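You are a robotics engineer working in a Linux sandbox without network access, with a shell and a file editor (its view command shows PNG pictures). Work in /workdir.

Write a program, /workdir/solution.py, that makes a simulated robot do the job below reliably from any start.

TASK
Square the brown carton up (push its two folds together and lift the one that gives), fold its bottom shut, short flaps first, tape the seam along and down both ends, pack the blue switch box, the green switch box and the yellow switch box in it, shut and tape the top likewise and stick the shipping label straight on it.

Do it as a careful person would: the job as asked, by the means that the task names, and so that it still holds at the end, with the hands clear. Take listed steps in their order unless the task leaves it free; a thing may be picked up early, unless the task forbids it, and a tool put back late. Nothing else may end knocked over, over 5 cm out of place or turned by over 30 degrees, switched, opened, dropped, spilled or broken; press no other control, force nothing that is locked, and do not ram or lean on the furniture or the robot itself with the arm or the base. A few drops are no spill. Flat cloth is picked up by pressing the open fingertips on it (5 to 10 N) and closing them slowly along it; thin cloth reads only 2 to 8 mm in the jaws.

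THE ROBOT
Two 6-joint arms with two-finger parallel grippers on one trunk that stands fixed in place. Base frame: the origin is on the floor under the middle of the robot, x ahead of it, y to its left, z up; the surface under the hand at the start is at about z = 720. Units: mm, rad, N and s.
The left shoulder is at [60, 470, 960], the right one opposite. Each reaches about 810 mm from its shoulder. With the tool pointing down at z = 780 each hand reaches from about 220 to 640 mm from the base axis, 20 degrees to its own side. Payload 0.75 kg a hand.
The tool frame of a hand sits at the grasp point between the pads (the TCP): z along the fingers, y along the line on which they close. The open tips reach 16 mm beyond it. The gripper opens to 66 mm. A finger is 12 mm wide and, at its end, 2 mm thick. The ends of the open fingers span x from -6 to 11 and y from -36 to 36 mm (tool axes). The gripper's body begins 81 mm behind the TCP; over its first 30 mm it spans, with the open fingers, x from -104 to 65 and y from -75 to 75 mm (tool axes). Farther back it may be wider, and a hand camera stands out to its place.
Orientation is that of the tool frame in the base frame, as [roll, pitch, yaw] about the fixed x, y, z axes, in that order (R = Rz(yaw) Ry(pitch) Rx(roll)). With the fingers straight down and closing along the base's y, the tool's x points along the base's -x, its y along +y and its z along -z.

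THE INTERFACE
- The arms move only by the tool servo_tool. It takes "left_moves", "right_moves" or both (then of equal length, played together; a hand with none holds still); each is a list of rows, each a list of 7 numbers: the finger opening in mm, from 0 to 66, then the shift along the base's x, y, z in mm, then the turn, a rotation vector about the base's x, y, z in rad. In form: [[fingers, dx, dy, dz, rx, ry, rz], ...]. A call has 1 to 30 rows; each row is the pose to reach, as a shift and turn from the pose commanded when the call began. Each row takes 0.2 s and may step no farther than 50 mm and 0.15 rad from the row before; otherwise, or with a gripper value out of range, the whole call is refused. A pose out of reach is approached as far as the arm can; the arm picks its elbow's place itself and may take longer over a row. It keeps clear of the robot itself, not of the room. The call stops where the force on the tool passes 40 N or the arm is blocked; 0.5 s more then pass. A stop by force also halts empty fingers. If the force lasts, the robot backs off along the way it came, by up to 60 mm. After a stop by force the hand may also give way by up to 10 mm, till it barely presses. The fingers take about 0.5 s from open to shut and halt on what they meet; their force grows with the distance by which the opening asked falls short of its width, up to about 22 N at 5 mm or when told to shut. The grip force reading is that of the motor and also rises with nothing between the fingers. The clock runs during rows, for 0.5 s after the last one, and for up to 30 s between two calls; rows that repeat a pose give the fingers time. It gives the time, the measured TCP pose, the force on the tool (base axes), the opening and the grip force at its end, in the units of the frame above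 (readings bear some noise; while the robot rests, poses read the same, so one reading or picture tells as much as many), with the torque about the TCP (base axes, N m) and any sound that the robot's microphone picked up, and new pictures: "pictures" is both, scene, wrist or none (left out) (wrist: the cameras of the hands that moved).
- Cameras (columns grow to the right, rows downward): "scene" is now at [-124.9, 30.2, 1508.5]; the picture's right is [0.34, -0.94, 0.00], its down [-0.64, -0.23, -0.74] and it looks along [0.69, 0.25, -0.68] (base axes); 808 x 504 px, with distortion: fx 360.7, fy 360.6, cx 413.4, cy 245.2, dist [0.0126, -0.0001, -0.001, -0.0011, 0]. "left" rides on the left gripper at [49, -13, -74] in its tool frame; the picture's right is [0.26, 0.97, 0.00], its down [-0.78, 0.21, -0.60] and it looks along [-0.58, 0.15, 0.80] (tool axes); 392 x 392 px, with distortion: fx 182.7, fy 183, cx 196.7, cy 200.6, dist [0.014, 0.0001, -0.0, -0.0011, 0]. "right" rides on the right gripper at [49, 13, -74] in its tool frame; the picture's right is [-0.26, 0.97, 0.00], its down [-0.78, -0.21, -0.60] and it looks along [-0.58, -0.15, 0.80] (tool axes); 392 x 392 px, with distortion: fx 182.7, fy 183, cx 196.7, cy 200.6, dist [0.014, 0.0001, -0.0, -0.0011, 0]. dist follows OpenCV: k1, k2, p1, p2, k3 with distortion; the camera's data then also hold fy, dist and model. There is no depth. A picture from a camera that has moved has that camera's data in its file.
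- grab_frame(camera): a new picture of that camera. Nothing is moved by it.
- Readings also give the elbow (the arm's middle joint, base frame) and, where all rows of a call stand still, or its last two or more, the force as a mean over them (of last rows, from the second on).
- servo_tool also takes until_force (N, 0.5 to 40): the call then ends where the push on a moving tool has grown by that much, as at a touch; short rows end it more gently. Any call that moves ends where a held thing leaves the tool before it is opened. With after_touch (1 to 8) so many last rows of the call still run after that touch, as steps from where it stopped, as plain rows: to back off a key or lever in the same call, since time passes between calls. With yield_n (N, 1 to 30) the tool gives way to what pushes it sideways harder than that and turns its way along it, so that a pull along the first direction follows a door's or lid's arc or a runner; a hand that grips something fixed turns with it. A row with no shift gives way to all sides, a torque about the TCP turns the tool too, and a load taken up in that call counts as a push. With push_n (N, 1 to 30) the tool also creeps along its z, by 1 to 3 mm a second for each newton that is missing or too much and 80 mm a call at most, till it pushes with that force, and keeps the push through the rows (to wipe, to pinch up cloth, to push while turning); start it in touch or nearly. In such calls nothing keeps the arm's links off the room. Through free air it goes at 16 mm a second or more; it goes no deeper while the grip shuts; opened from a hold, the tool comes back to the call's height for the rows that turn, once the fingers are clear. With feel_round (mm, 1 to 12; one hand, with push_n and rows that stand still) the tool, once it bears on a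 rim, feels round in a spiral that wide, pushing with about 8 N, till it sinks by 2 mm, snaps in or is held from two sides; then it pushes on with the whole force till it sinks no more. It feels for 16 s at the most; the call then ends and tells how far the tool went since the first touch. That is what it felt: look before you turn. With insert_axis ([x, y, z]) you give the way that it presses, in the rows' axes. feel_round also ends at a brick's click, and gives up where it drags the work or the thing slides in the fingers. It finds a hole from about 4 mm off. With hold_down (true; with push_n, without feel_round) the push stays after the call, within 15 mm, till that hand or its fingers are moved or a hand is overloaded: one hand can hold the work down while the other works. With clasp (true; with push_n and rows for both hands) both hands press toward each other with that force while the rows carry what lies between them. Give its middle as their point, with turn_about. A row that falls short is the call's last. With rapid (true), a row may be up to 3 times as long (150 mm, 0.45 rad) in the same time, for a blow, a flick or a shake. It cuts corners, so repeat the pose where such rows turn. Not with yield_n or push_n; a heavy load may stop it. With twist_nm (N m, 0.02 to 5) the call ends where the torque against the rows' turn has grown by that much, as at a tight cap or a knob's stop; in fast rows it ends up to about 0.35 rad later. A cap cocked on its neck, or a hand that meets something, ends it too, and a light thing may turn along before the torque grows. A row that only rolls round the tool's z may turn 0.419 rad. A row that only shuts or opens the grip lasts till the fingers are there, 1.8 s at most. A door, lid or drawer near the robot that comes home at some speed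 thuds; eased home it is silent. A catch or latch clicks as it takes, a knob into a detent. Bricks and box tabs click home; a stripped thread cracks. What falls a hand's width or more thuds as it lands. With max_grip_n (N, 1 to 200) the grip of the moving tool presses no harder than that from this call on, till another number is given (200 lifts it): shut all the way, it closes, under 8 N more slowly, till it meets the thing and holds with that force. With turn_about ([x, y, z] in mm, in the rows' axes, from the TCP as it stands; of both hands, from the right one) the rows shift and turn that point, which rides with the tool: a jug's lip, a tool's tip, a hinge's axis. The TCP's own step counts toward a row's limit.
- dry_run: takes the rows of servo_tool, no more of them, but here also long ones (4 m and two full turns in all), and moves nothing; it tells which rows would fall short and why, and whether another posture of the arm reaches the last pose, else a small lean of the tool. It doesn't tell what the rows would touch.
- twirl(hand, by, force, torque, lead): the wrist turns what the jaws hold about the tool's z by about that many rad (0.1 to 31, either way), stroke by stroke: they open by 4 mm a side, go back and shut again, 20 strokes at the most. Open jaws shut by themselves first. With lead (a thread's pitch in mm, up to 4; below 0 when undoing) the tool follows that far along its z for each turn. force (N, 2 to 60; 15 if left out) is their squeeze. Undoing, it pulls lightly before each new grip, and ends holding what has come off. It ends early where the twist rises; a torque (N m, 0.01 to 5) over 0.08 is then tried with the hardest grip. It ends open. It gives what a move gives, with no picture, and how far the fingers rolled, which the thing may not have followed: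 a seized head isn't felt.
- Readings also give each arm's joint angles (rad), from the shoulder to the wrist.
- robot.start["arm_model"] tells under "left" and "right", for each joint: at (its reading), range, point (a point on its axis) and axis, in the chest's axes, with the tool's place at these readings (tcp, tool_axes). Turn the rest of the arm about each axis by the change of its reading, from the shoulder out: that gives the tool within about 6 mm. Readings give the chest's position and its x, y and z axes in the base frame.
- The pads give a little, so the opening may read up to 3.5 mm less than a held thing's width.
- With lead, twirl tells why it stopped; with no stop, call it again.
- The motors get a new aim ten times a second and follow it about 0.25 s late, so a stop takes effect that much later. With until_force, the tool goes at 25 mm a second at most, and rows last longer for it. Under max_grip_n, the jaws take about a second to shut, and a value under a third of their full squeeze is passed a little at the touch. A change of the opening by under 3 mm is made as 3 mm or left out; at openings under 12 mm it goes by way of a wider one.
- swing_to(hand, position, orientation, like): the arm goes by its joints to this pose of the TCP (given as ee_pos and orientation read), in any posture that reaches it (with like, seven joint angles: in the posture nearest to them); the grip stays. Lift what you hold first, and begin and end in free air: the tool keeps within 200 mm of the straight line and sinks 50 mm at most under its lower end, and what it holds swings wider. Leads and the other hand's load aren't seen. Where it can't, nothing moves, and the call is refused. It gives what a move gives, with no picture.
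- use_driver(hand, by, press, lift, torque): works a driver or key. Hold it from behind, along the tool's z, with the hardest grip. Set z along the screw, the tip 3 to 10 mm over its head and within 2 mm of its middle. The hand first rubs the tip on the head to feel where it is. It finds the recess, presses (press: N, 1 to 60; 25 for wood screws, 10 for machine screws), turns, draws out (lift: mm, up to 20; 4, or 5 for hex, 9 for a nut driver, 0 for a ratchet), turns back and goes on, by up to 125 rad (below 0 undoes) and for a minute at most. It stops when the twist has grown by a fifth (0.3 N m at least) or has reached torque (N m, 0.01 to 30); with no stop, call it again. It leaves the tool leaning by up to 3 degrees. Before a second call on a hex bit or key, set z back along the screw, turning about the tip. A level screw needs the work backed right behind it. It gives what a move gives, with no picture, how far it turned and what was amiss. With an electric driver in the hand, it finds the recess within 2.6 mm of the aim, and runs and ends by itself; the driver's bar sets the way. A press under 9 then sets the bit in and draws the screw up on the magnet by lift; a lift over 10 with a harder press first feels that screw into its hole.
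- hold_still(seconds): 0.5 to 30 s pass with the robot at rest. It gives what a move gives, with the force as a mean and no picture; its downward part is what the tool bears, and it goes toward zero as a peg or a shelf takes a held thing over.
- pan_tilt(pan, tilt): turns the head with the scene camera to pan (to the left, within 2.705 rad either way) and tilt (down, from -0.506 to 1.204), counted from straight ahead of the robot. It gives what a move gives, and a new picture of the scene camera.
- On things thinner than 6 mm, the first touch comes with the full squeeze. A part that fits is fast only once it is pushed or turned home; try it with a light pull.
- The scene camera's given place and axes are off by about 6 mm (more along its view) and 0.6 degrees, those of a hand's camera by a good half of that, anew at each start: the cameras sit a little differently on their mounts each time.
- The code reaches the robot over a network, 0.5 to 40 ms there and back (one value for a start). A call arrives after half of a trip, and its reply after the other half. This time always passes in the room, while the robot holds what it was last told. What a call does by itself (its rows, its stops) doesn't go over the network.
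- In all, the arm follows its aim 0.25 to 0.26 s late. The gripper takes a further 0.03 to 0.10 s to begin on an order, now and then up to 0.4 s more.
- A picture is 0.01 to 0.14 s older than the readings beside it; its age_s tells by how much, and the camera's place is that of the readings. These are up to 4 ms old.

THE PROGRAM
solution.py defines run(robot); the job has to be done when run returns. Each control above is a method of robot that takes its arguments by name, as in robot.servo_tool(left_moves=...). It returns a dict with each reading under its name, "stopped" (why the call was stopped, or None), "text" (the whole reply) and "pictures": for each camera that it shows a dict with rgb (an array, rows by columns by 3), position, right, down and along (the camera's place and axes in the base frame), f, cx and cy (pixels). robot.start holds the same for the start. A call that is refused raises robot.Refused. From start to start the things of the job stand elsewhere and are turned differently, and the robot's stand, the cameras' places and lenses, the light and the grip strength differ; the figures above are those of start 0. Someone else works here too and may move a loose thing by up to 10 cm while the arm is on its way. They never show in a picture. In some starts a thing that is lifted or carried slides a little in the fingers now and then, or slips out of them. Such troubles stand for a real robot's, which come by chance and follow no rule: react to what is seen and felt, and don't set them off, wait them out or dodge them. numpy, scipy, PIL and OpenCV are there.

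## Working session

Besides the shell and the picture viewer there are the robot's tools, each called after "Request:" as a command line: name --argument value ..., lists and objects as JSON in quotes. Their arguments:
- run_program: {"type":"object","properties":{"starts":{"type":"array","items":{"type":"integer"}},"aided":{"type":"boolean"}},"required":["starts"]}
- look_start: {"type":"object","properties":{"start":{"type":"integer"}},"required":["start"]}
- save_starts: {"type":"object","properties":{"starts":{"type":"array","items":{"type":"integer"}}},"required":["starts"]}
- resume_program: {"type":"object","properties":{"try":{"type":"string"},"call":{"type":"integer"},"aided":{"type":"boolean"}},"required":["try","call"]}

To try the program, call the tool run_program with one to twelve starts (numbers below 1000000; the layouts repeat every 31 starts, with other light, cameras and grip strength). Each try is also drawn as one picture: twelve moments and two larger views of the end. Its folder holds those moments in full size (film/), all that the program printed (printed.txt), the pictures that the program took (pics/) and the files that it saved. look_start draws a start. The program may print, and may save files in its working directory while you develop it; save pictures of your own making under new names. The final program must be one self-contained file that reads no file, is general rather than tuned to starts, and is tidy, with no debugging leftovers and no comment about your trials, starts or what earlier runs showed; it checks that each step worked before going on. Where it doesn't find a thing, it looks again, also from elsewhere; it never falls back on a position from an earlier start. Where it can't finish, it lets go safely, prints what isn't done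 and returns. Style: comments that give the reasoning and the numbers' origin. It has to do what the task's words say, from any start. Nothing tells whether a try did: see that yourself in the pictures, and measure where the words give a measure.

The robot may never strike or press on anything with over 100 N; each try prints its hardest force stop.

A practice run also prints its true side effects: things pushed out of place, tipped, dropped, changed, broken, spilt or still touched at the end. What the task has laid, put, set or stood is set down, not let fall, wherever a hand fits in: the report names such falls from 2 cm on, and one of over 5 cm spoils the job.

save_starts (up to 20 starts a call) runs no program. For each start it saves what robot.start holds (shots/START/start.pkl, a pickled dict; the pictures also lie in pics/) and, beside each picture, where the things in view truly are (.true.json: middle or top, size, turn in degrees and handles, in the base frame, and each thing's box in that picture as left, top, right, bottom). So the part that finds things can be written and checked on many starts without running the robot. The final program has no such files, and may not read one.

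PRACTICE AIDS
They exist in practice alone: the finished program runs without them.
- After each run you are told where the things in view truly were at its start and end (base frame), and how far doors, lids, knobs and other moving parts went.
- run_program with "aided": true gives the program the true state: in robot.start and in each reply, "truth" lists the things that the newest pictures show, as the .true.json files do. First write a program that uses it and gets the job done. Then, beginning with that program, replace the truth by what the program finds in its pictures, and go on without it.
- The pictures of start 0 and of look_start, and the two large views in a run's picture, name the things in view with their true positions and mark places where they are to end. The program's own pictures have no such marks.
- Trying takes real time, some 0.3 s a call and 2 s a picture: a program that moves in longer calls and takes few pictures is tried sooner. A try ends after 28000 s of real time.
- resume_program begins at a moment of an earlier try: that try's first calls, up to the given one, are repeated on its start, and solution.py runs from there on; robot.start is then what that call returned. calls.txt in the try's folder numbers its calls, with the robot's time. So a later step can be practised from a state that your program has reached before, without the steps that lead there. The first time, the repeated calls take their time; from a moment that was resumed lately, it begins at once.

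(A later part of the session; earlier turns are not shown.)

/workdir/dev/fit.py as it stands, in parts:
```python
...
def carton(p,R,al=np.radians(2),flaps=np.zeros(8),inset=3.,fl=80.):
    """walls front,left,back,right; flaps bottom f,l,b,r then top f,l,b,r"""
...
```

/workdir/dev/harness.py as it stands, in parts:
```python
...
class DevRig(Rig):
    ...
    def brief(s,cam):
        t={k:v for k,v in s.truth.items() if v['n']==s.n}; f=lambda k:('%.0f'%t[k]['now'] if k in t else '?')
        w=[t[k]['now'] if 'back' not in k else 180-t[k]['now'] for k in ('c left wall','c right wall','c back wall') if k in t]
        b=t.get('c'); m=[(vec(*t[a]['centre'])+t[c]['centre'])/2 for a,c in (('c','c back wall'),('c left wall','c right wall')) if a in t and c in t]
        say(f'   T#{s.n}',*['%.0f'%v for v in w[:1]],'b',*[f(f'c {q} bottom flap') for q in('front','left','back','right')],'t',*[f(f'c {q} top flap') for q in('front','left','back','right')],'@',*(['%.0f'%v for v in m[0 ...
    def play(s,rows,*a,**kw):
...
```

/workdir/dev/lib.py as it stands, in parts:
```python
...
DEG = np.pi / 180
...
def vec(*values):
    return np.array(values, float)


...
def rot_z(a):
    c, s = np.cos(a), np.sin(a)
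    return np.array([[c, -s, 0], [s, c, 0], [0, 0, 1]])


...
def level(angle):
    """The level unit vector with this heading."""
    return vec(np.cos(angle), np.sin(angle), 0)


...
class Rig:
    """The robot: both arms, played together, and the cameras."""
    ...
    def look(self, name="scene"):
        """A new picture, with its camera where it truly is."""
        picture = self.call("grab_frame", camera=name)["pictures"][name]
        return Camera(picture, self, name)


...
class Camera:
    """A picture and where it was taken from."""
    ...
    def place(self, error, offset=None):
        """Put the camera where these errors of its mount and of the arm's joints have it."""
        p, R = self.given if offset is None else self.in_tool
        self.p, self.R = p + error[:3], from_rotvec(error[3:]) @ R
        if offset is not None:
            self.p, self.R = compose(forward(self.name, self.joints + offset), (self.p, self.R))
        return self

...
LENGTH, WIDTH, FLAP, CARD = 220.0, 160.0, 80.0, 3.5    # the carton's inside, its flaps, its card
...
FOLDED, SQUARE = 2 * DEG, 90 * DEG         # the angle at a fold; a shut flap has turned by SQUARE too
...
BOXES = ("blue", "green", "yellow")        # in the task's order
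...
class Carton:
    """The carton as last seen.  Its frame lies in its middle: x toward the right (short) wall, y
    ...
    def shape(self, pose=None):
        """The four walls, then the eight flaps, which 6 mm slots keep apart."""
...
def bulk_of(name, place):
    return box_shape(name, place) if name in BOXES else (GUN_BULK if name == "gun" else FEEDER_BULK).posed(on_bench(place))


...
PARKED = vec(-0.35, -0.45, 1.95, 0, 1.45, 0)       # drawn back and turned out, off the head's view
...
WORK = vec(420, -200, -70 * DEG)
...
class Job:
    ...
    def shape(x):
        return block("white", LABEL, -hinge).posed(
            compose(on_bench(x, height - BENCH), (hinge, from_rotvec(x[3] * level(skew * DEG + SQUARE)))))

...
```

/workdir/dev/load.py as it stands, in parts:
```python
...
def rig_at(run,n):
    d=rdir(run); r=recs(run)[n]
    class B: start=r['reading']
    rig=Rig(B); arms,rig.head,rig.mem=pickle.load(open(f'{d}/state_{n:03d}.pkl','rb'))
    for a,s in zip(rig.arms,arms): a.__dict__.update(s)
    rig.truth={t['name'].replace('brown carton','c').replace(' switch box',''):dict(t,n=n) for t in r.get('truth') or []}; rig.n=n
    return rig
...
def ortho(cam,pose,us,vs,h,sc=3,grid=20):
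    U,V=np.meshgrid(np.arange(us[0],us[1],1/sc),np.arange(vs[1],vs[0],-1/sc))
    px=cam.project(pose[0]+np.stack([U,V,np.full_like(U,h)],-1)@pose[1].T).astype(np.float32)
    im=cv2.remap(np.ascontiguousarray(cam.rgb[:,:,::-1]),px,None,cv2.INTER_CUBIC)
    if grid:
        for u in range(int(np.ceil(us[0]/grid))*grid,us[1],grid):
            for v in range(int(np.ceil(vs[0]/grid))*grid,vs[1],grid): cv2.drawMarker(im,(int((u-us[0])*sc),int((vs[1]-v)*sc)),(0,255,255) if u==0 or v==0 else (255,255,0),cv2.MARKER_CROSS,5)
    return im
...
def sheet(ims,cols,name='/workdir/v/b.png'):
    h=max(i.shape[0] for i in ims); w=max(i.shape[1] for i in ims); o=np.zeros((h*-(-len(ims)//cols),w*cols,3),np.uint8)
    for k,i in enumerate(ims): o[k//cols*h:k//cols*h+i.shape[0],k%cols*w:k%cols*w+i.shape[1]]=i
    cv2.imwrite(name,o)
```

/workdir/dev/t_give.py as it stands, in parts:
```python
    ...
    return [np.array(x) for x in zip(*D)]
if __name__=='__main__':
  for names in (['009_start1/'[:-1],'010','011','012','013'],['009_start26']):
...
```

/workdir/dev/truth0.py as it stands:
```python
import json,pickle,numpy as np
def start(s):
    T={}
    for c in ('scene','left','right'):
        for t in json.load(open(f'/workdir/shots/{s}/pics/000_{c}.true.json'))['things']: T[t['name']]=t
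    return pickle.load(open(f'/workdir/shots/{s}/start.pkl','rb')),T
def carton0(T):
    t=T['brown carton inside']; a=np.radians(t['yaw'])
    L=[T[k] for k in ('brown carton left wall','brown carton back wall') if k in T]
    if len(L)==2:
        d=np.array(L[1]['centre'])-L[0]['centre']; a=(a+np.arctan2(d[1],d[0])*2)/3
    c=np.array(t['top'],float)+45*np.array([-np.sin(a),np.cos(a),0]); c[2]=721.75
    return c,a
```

```bash
cd /workdir; cat > dev/lay.py <<'E'
from load import *
from truth0 import start,carton0
GUNS={}
def layout(s):
    st,T=start(s)
    class B: start=st
    rig=Rig(B); job=Job(rig)
    for a in rig.arms: a.goal=PARKED.copy()
    c,a=carton0(T); cam=Camera(st['pictures']['scene'],rig,'scene')
    job.carton=Carton('lying',vec(c[0],c[1],a),FOLDED)
    W=[T[k]['centre'] for k in ('brown carton left wall','brown carton back wall') if k in T]
    # the lying frame's middle, from the front wall's (the truth's anchor)
    job.carton.place[:2]=c[:2]+level(a)[:2]*WIDTH/2
    for col in BOXES:
        t=T.get(col+' switch box')
        if t: job.places[col]=vec(*t['centre'][:2],t['yaw']*DEG)
    t=T['shipping label']; job.places['label']=vec(*t['centre'][:2],(t['yaw']+90)*DEG)
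    g=T.get('red tape gun')
    if g: job.places['gun']=vec(*g['centre'][:2],g['yaw']*DEG)+vec(*(rot_z(g['yaw']*DEG)@vec(42,10,0))[:2],0)
    return job
def draw(job,title,extra=(),sc=0.28):
    im=np.full((int(620*sc)+14,int(1130*sc),3),255,np.uint8)
    f=lambda p:np.int32(np.c_[(400-p[:,1])*sc,(760-p[:,0])*sc+14])
    def sh(shape,col):
        for c,A in zip(shape.centres,shape.axes):
            P=np.array([c+A@(i,j,k) for i in(-1,1) for j in(-1,1) for k in(-1,1)]); cv2.polylines(im,[cv2.convexHull(f(P))],True,col,1)
    cv2.line(im,*f(np.array([[205,400,0],[205,-730,0]])),(0,0,0))
    C={'blue':(255,0,0),'green':(0,160,0),'yellow':(0,200,230),'gun':(0,0,255),'label':(60,60,60)}
    sh(job.carton.shape(),(40,90,140))
    for k,v in job.places.items(): sh(bulk_of(k,v),C[k])
    for s,col in extra: sh(s,col)
    cv2.putText(im,title,(2,11),0,.38,(0,0,0)); return im
if __name__=='__main__':
    ims=[]
    for s in range(31):
        j=layout(s); ims.append(draw(j,f'{s} {np.round(j.carton.place/(1,1,DEG)).astype(int)}',[(Carton("upright",WORK).shape(),(200,200,200))]))
    sheet(ims,5)
E
python3 dev/lay.py; grep -m1 -A1 "blue" runs/053_start1/log.txt | cut -c1-300
```

```text
{'blue': array([450.9, 123.2,   9.7]), 'green': array([438.3, 209.8,   3.5]), 'yellow': array([430.9, 299.5,  10.4]), 'gun': array([ 494.1, -432.3,  355.1]), 'label': array([611.1, 224.4, -15.1])} [ 384.2 -154.2  -86.5]
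   T#45 s wall [2.] bot 0 0 0 ? top 0 0 0 -0 mid [ 379.5 -154.   726.5] 
```

View /workdir/v/b.png

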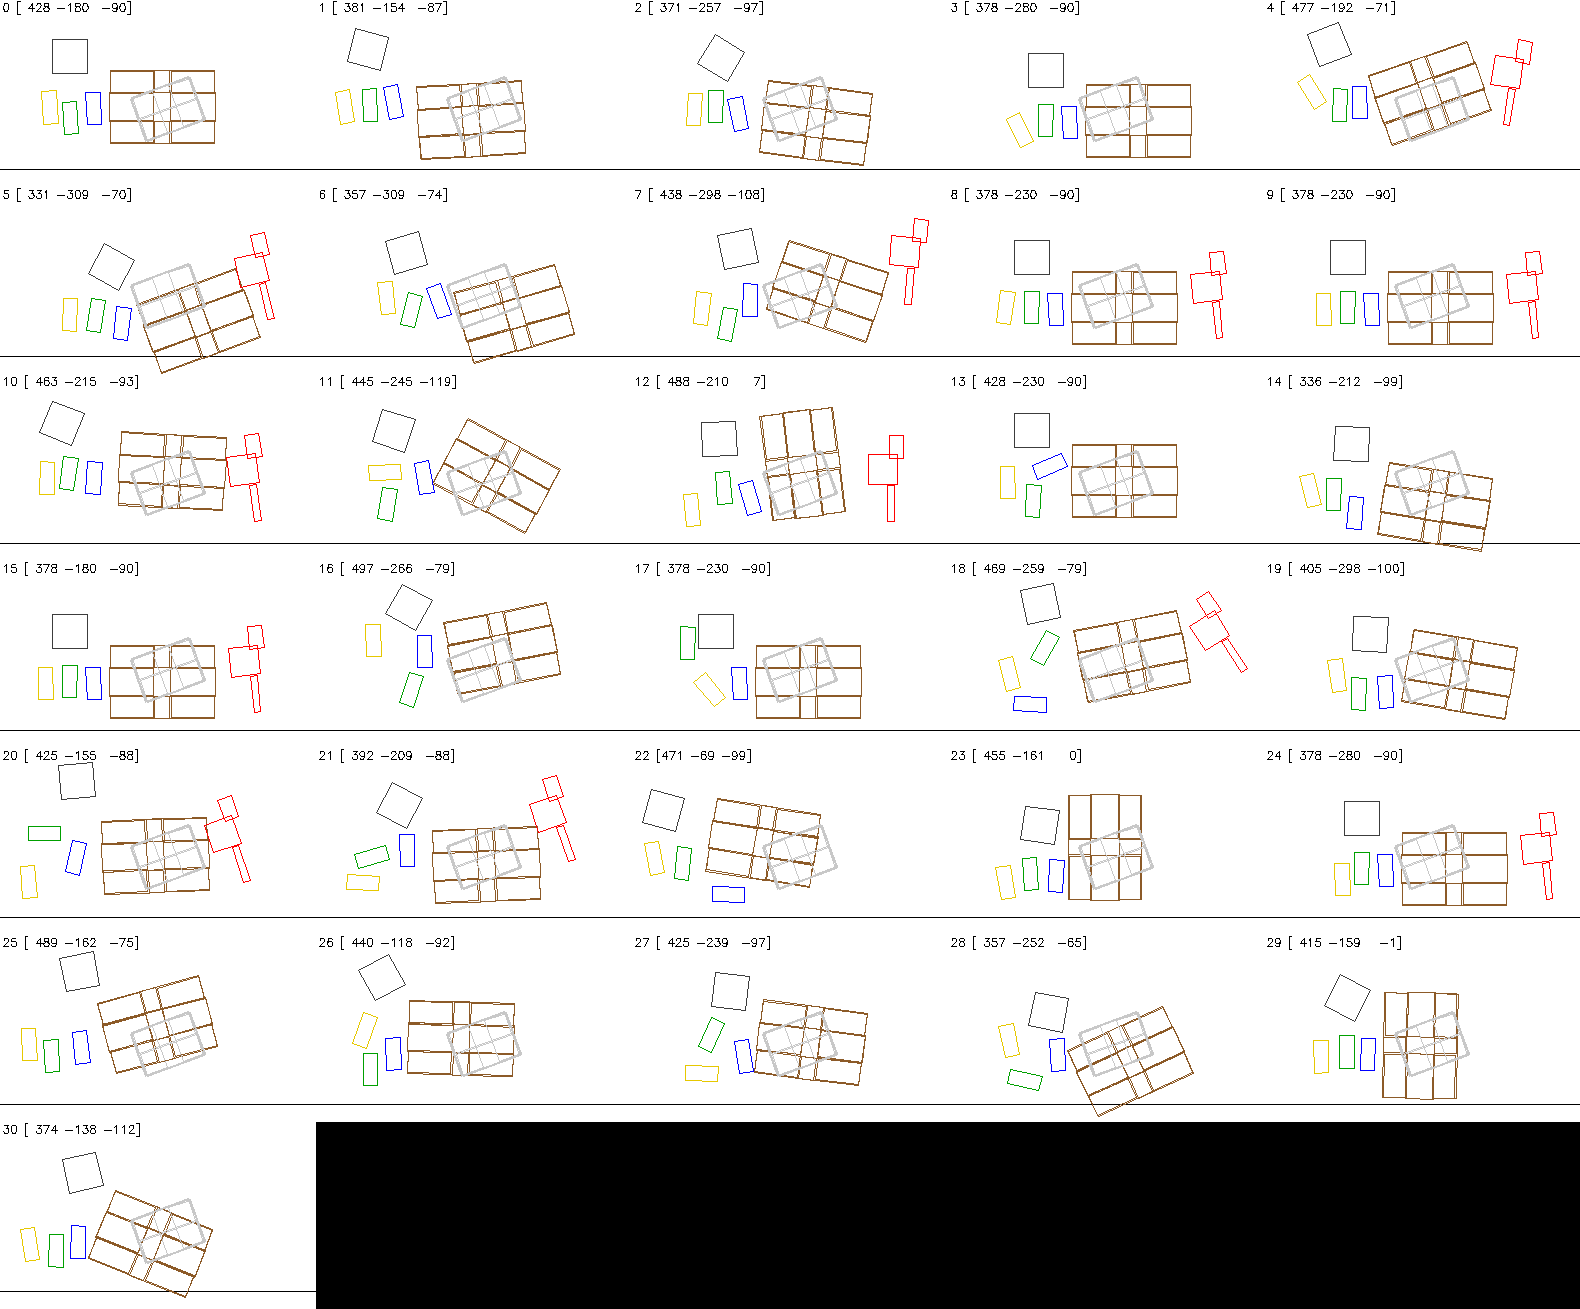

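```bash
cd /workdir; cat > dev/a.py <<'E'
from lay import *
ims=[]
for s in (1,5,14,28,30,25,16,12,23,29,22,18):
    st,T=start(s)
    class B: start=st
    cam=Camera(st['pictures']['scene'],Rig(B),'scene')
    im=ortho(cam,(vec(0,0,720),rot_z(-SQUARE)),(-500,560),(130,860),0,0.33,100); cv2.putText(im,str(s),(3,14),0,.5,(0,0,255),2); ims.append(im)
sheet(ims,4)
E
python3 dev/a.py
```

```text
(no output)
```

View /workdir/v/b.png

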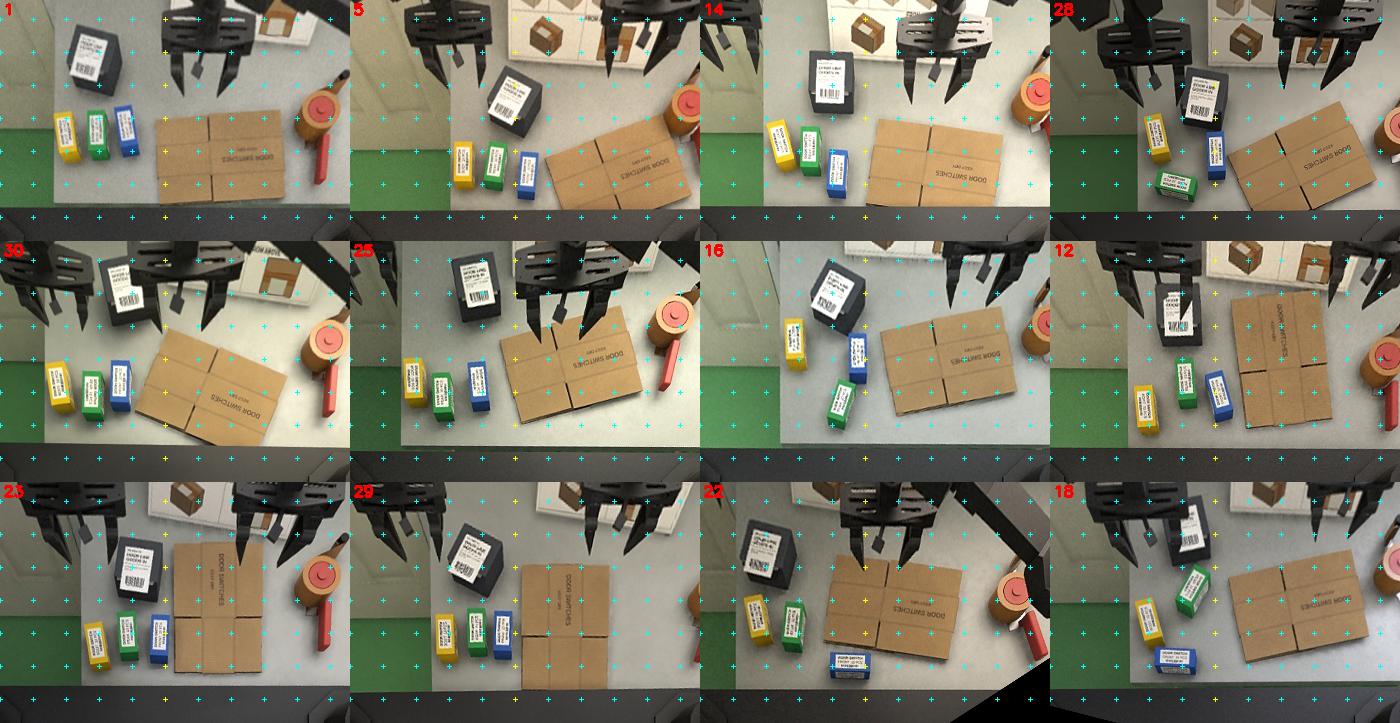

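```bash
cd /workdir && wc -l src/*.py && cat src/a_geom.py src/b_arm.py
```

```text
  142 src/a_geom.py
  200 src/b_arm.py
  205 src/c_vision.py
  100 src/d_things.py
  173 src/e_find.py
   95 src/f_travel.py
   82 src/g_survey.py
  131 src/h_job.py
  113 src/i_square.py
   84 src/j_shut.py
  170 src/k_tape.py
   49 src/l_turn.py
  178 src/m_pack.py
   97 src/n_label.py
 1819 total
import heapq

import cv2
import numpy as np
from scipy.spatial.transform import Rotation

cv2.setNumThreads(1)

# ----------------------------------------------------------------------------------------------
# Geometry.  Millimetres, radians and newtons in the base frame; a pose is (point, rotation).
# ----------------------------------------------------------------------------------------------
X, Y, Z = np.eye(3)
DEG = np.pi / 180
BENCH = 720.0                      # height of the bench top


def vec(*values):
    return np.array(values, float)


def norm(v):
    return float(np.linalg.norm(v))


def unit(v):
    return np.asarray(v, float) / norm(v)


def wrap(angle, period=2 * np.pi):
    return (angle + period / 2) % period - period / 2


def rot_x(a):
    c, s = np.cos(a), np.sin(a)
    return np.array([[1, 0, 0], [0, c, -s], [0, s, c]])


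def rot_y(a):
    c, s = np.cos(a), np.sin(a)
    return np.array([[c, 0, s], [0, 1, 0], [-s, 0, c]])


def rot_z(a):
    c, s = np.cos(a), np.sin(a)
    return np.array([[c, -s, 0], [s, c, 0], [0, 0, 1]])


def from_rotvec(v):
    return cv2.Rodrigues(np.asarray(v, float))[0]


def to_rotvec(R):
    return Rotation.from_matrix(R).as_rotvec()


def from_rpy(rpy):
    return rot_z(rpy[2]) @ rot_y(rpy[1]) @ rot_x(rpy[0])


def heading(v):
    return float(np.arctan2(v[1], v[0]))


def level(angle):
    """The level unit vector with this heading."""
    return vec(np.cos(angle), np.sin(angle), 0)


def compose(a, b):
    return a[0] + a[1] @ b[0], a[1] @ b[1]


def invert(a):
    return -a[1].T @ a[0], a[1].T


# ----------------------------------------------------------------------------------------------
# The arms.  Link lengths and joint ranges are those of robot.start["arm_model"].
# ----------------------------------------------------------------------------------------------
SIDE = {"left": 1, "right": -1}
UPPER_ARM, FOREARM, HAND = vec(59.55, 0, 300), 300.0, 199.7
JOINT_LOW = vec(-3.054, -1.815, 0.035, -3.054, -1.833, -3.054)
JOINT_HIGH = vec(3.054, 1.222, 3.107, 3.054, 2.199, 3.054)
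TOOL_IN_LINK = np.array([[0, 0, 1.0], [0, 1, 0], [-1, 0, 0]])
TIP = vec(2.5, 0, 16)              # middle of the shut fingers' ends, tool frame


def aim(azimuth, dip, roll=0.0):
    """Tool rotation, from degrees: the fingers point to azimuth and dip below the level; without
    roll they close level and the hand's camera hangs underneath."""
    return rot_z(azimuth * DEG) @ rot_y(dip * DEG) @ rot_x(roll * DEG) @ TOOL_IN_LINK


def shoulder(side):
    return vec(60, 470 * SIDE[side], 960)


def chain(side, q):
    """TCP, tool rotation, and a point on and the direction of each joint's axis."""
    s, base = -SIDE[side], shoulder(side)
    waist = rot_z(s * q[0])
    upper = waist @ rot_y(q[1])
    fore = upper @ rot_y(q[2] - np.pi / 2)
    rolled = fore @ rot_x(s * q[3])
    hand = rolled @ rot_y(q[4])
    elbow = base + upper @ UPPER_ARM
    wrist = elbow + fore[:, 0] * FOREARM
    points = np.array([base, base, elbow, wrist, wrist, wrist])
    axes = np.array([s * Z, waist[:, 1], waist[:, 1], s * fore[:, 0], rolled[:, 1], s * hand[:, 0]])
    return wrist + hand[:, 0] * HAND, hand @ rot_x(s * q[5]) @ TOOL_IN_LINK, points, axes


def forward(side, q):
    return chain(side, q)[:2]


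def inverse(side, p, R, near=None):
    """Elbow-up joint angles for a pose, in the wrist posture nearest to `near`; None out of reach."""
    s, upper = -SIDE[side], norm(UPPER_ARM)
    w = p - R[:, 2] * HAND - shoulder(side)
    d = norm(w)
    if not 30 < d < upper + FOREARM - 0.01:
        return None
    kink = np.arctan2(UPPER_ARM[0], UPPER_ARM[2])
    lift = np.arctan2(np.hypot(w[0], w[1]), w[2]) - kink \
        - np.arccos((upper ** 2 + d ** 2 - FOREARM ** 2) / (2 * upper * d))
    bend = np.pi + kink - np.arccos((upper ** 2 + FOREARM ** 2 - d ** 2) / (2 * upper * FOREARM))
    M = (rot_z(heading(w)) @ rot_y(lift + bend - np.pi / 2)).T @ R @ TOOL_IN_LINK.T
    twist, roll = s * np.arctan2(M[1, 0], -M[2, 0]), s * np.arctan2(M[0, 1], M[0, 2])
    pitch = np.arccos(np.clip(M[0, 0], -1, 1))
    q = vec(s * heading(w), lift, bend, twist, pitch, roll)
    return q if near is None else min(q, flipped(q), key=lambda c: np.abs(c - near).sum())


def flipped(q):
    """The other wrist posture for the same pose."""
    return vec(*q[:3], wrap(q[3] + np.pi), -q[4], wrap(q[5] + np.pi))


def joint_room(q):
    """How far the joints are from their nearest end; below 0 if the pose cannot be taken."""
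    return -1.0 if q is None else float(np.minimum(q - JOINT_LOW, JOINT_HIGH - q).min())
# The joints are springs with dry friction.  Both were measured from commanded against read
# angles in free air; the link masses (kg) are those that explain the sag.
GIVE = vec(11.5, 5.0, 4.2, 11.0, 6.0, 85.0) * 1e-3     # rad for each N m
STICK = vec(1.5, 3.5, 7.0, 3.5, 3.5, 3.0) * 1e-3       # rad by which a moving joint trails
STICK_PER_NM = vec(0, 2.9, 0, 0, 0, 0) * 1e-3
OPEN = 66.0


class Failed(Exception):
    """A step did not work and cannot be put right."""


class Jammed(Failed):
    """A hand met something that it should not have."""


class Arm:
    """One arm, in true coordinates: the readings' errors are constant joint offsets, which the
    survey finds, and sag and friction are added to each command beforehand."""

    def __init__(self, rig, side):
        self.rig, self.side = rig, side
        self.offset = np.zeros(6)          # true joint angles less those read
        self.mount = np.zeros(6)           # true camera place less the given one, tool frame
        self.goal = self.read()            # true joint angles last aimed at
        self.sent = forward(side, self.goal)   # the pose that the controller holds
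        self.sense = np.zeros(6)           # which way each joint last moved, -1 to 1
        self.opening = OPEN
        self.point = TIP                   # where the tool pushes, tool frame
        self.load = None                   # (kg, centre in the tool frame) of a held thing
        self.held = ()                     # balls round that thing, tool frame

    def read(self):
        return np.delete(np.array(self.rig.reading[self.side + "_joint angles"], float), 2)

    @property
    def pose(self):
        return forward(self.side, self.read() + self.offset)

    @property
    def target(self):
        return forward(self.side, self.goal)

    @property
    def tip(self):
        p, R = self.pose
        return p + R @ TIP

    @property
    def force(self):
        return np.array(self.rig.reading[self.side + "_ft_force"], float)

    @property
    def width(self):
        return float(self.rig.reading[self.side + "_grip_width"])

    def command(self, q, sense, push):
        """The pose to ask for so that the joints come to q and the tool pushes with `push`."""
        p, R, points, axes = chain(self.side, q)
        weights = [(0.25, 0.3 * points[1] + 0.7 * points[2], 2), (0.33, 0.4 * points[2] + 0.6 * points[3], 3),
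                   (0.48, points[3] + R @ vec(-10, 0, 90), 6)]
        if self.load:
            weights.append((self.load[0], p + R @ self.load[1], 6))
        torque = np.zeros(6)
        for kg, centre, joints in weights:
            torque[:joints] += (np.cross(centre - points, -9.81 * kg * Z) * axes).sum(1)[:joints] / 1000
        pushing = (np.cross(p + R @ self.point - points, push) * axes).sum(1) / 1000
        lead = (STICK + STICK_PER_NM * np.abs(torque)) * sense + GIVE * (pushing - torque)
        return forward(self.side, np.clip(q - self.offset + lead, JOINT_LOW + 0.003, JOINT_HIGH - 0.003))

    def solve(self, p, R, near=None):
        q = inverse(self.side, np.asarray(p, float), R, self.goal if near is None else near)
        if q is None or joint_room(q - self.offset) < 0:
            raise Failed(f"the {self.side} hand cannot reach {np.round(p)}")
        return q

    def plan(self, poses):
        """Joint angles for the first pose, in the wrist posture from which all of them can be
        followed with the most room to spare, and that room."""
        first = inverse(self.side, *poses[0][:2])
        if first is None:
            return None, -1.0
        options = []
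        for start in (first, flipped(first)):
            q, room = start, joint_room(start - self.offset)
            for (p, R, *_), (p2, R2, *_) in zip(poses, poses[1:]):
                turn = to_rotvec(R2 @ R.T)
                count = 1 + int(max(norm(p2 - p) / 15, norm(turn) / 0.06))
                for k in np.arange(1, count + 1) / count:
                    q, before = inverse(self.side, p + (p2 - p) * k, from_rotvec(turn * k) @ R, q), q
                    if q is None:
                        return None, -1.0
                    room = min(room, joint_room(q - self.offset), 0.9 - np.abs(q - before).max())
            options.append((min(room, 0.25) - 0.002 * np.abs(start - self.goal).sum(), start, room))
        return max(options, key=lambda option: option[0])[1:]


class Rig:
    """The robot: both arms, played together, and the cameras."""

    def __init__(self, robot):
        self.robot, self.reading = robot, robot.start
        self.left, self.right = Arm(self, "left"), Arm(self, "right")
        self.arms = (self.left, self.right)
        self.head = np.zeros(6)            # true place of the scene camera less the given one
        self.sounds = []                   # all that the microphone has picked up

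    def call(self, name, **arguments):
        reply = getattr(self.robot, name)(**arguments)
        if "left_joint angles" in reply:
            self.reading = reply
        self.sounds += (reply.get("heard") or "").replace(",", " ").split()
        return reply

    def play(self, rows, push=None, rest=0, **options):
        """Play rows of (joint angles, opening), as many for each arm.  False if the robot stopped."""
        plans = {}
        for arm, steps in rows.items():
            force = np.zeros(3) if push is None else np.asarray(push.get(arm, np.zeros(3)), float)
            q_before, sense, plans[arm] = arm.goal, arm.sense, []
            for q, opening in list(steps) + [steps[-1]] * rest:
                sense = np.clip(sense + (q - q_before) / 0.002, -1, 1)
                plans[arm].append((q, opening, sense, arm.command(q, sense, force)))
                q_before = q
        plans = self._within_step_limits(plans)
        count = len(next(iter(plans.values())))
        for first in range(0, count, 30):
            moves = {arm.side + "_moves": [
                [float(opening), *map(float, p - arm.sent[0]), *map(float, to_rotvec(R @ arm.sent[1].T))]
                for _, opening, _, (p, R) in plan[first:first + 30]] for arm, plan in plans.items()}
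            stopped = self.call("servo_tool", **moves, **options)["stopped"]
            for arm, plan in plans.items():
                arm.goal, arm.opening, arm.sense, arm.sent = plan[first:first + 30][-1]
                if stopped:
                    arm.goal, arm.sent = arm.read() + arm.offset, forward(arm.side, arm.read())
                    arm.sense = np.zeros(6)
            if stopped:
                return False
        return True

    @staticmethod
    def _within_step_limits(plans):
        """Split any row that the added corrections made longer than servo_tool allows."""
        result = {arm: [] for arm in plans}
        before = {arm: arm.sent for arm in plans}
        for row in zip(*plans.values()):
            steps = {arm: (entry[3][0] - before[arm][0], to_rotvec(entry[3][1] @ before[arm][1].T))
                     for arm, entry in zip(plans, row)}
            parts = 1 + int(max(max(norm(d) / 48, norm(v) / 0.14) for d, v in steps.values()))
            for arm, entry in zip(plans, row):
                (p, R), (d, v) = before[arm], steps[arm]
                result[arm] += [(*entry[:3], (p + d * k / parts, from_rotvec(v * k / parts) @ R))
                                for k in range(1, parts + 1)]
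                before[arm] = entry[3]
        return result

    def move(self, paths, speed=150.0, **options):
        """Straight lines through poses, or (point, rotation, opening), as many for each arm."""
        rows = {arm: [] for arm in paths}
        now = {arm: (*arm.target, arm.opening, arm.goal) for arm in paths}
        for stage in zip(*paths.values()):
            legs = {arm: (np.asarray(to[0], float) - now[arm][0], to_rotvec(to[1] @ now[arm][1].T))
                    for arm, to in zip(paths, stage)}
            # A row lasts 0.2 s; a turn counts as the way of a point 250 mm from its axis.
            count = max(1, *(int(np.ceil(max(norm(d), 250 * norm(v)) / (0.2 * speed) - 0.01))
                             for d, v in legs.values()))
            for arm, to in zip(paths, stage):
                (p, R, opening, q), (d, v) = now[arm], legs[arm]
                opening = to[2] if len(to) > 2 else opening
                for k in range(1, count + 1):
                    q = arm.solve(p + d * k / count, from_rotvec(v * k / count) @ R, q)
                    rows[arm].append((q, opening))
                now[arm] = (p + d, to[1], opening, q)
        return self.play(rows, **options)

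    def swing(self, goals, **options):
        """Go by the joints to these angles: the way for large changes of posture."""
        count = 1
        for arm, q in goals.items():
            way = [forward(arm.side, arm.goal + (q - arm.goal) * k / 8) for k in range(9)]
            count = max(count, *(int(np.ceil(8 * max(norm(b[0] - a[0]) / 42, norm(to_rotvec(b[1] @ a[1].T)) / 0.13)))
                                 for a, b in zip(way, way[1:])), int(np.abs(q - arm.goal).max() / 0.15))
        return self.play({arm: [(arm.goal + (q - arm.goal) * k / count, arm.opening) for k in range(1, count + 1)]
                          for arm, q in goals.items()}, **options)

    def grip(self, arm, opening, **options):
        return self.play({arm: [(arm.goal, opening)]}, **options)

    def resync(self, arm):
        """servo_tool's rows count from a pose that it does not tell; swing_to sets that pose."""
        p, R = arm.command(arm.goal, arm.sense, np.zeros(3))
        self.call("swing_to", hand=arm.side, position=[float(v) for v in p],
                  orientation=[float(v) for v in Rotation.from_matrix(R).as_euler("xyz")],
                  like=[float(v) for v in np.insert(arm.goal - arm.offset, 2, 0)])
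        arm.sent = (p, R)

    def look(self, name="scene"):
        """A new picture, with its camera where it truly is."""
        picture = self.call("grab_frame", camera=name)["pictures"][name]
        return Camera(picture, self, name)
```

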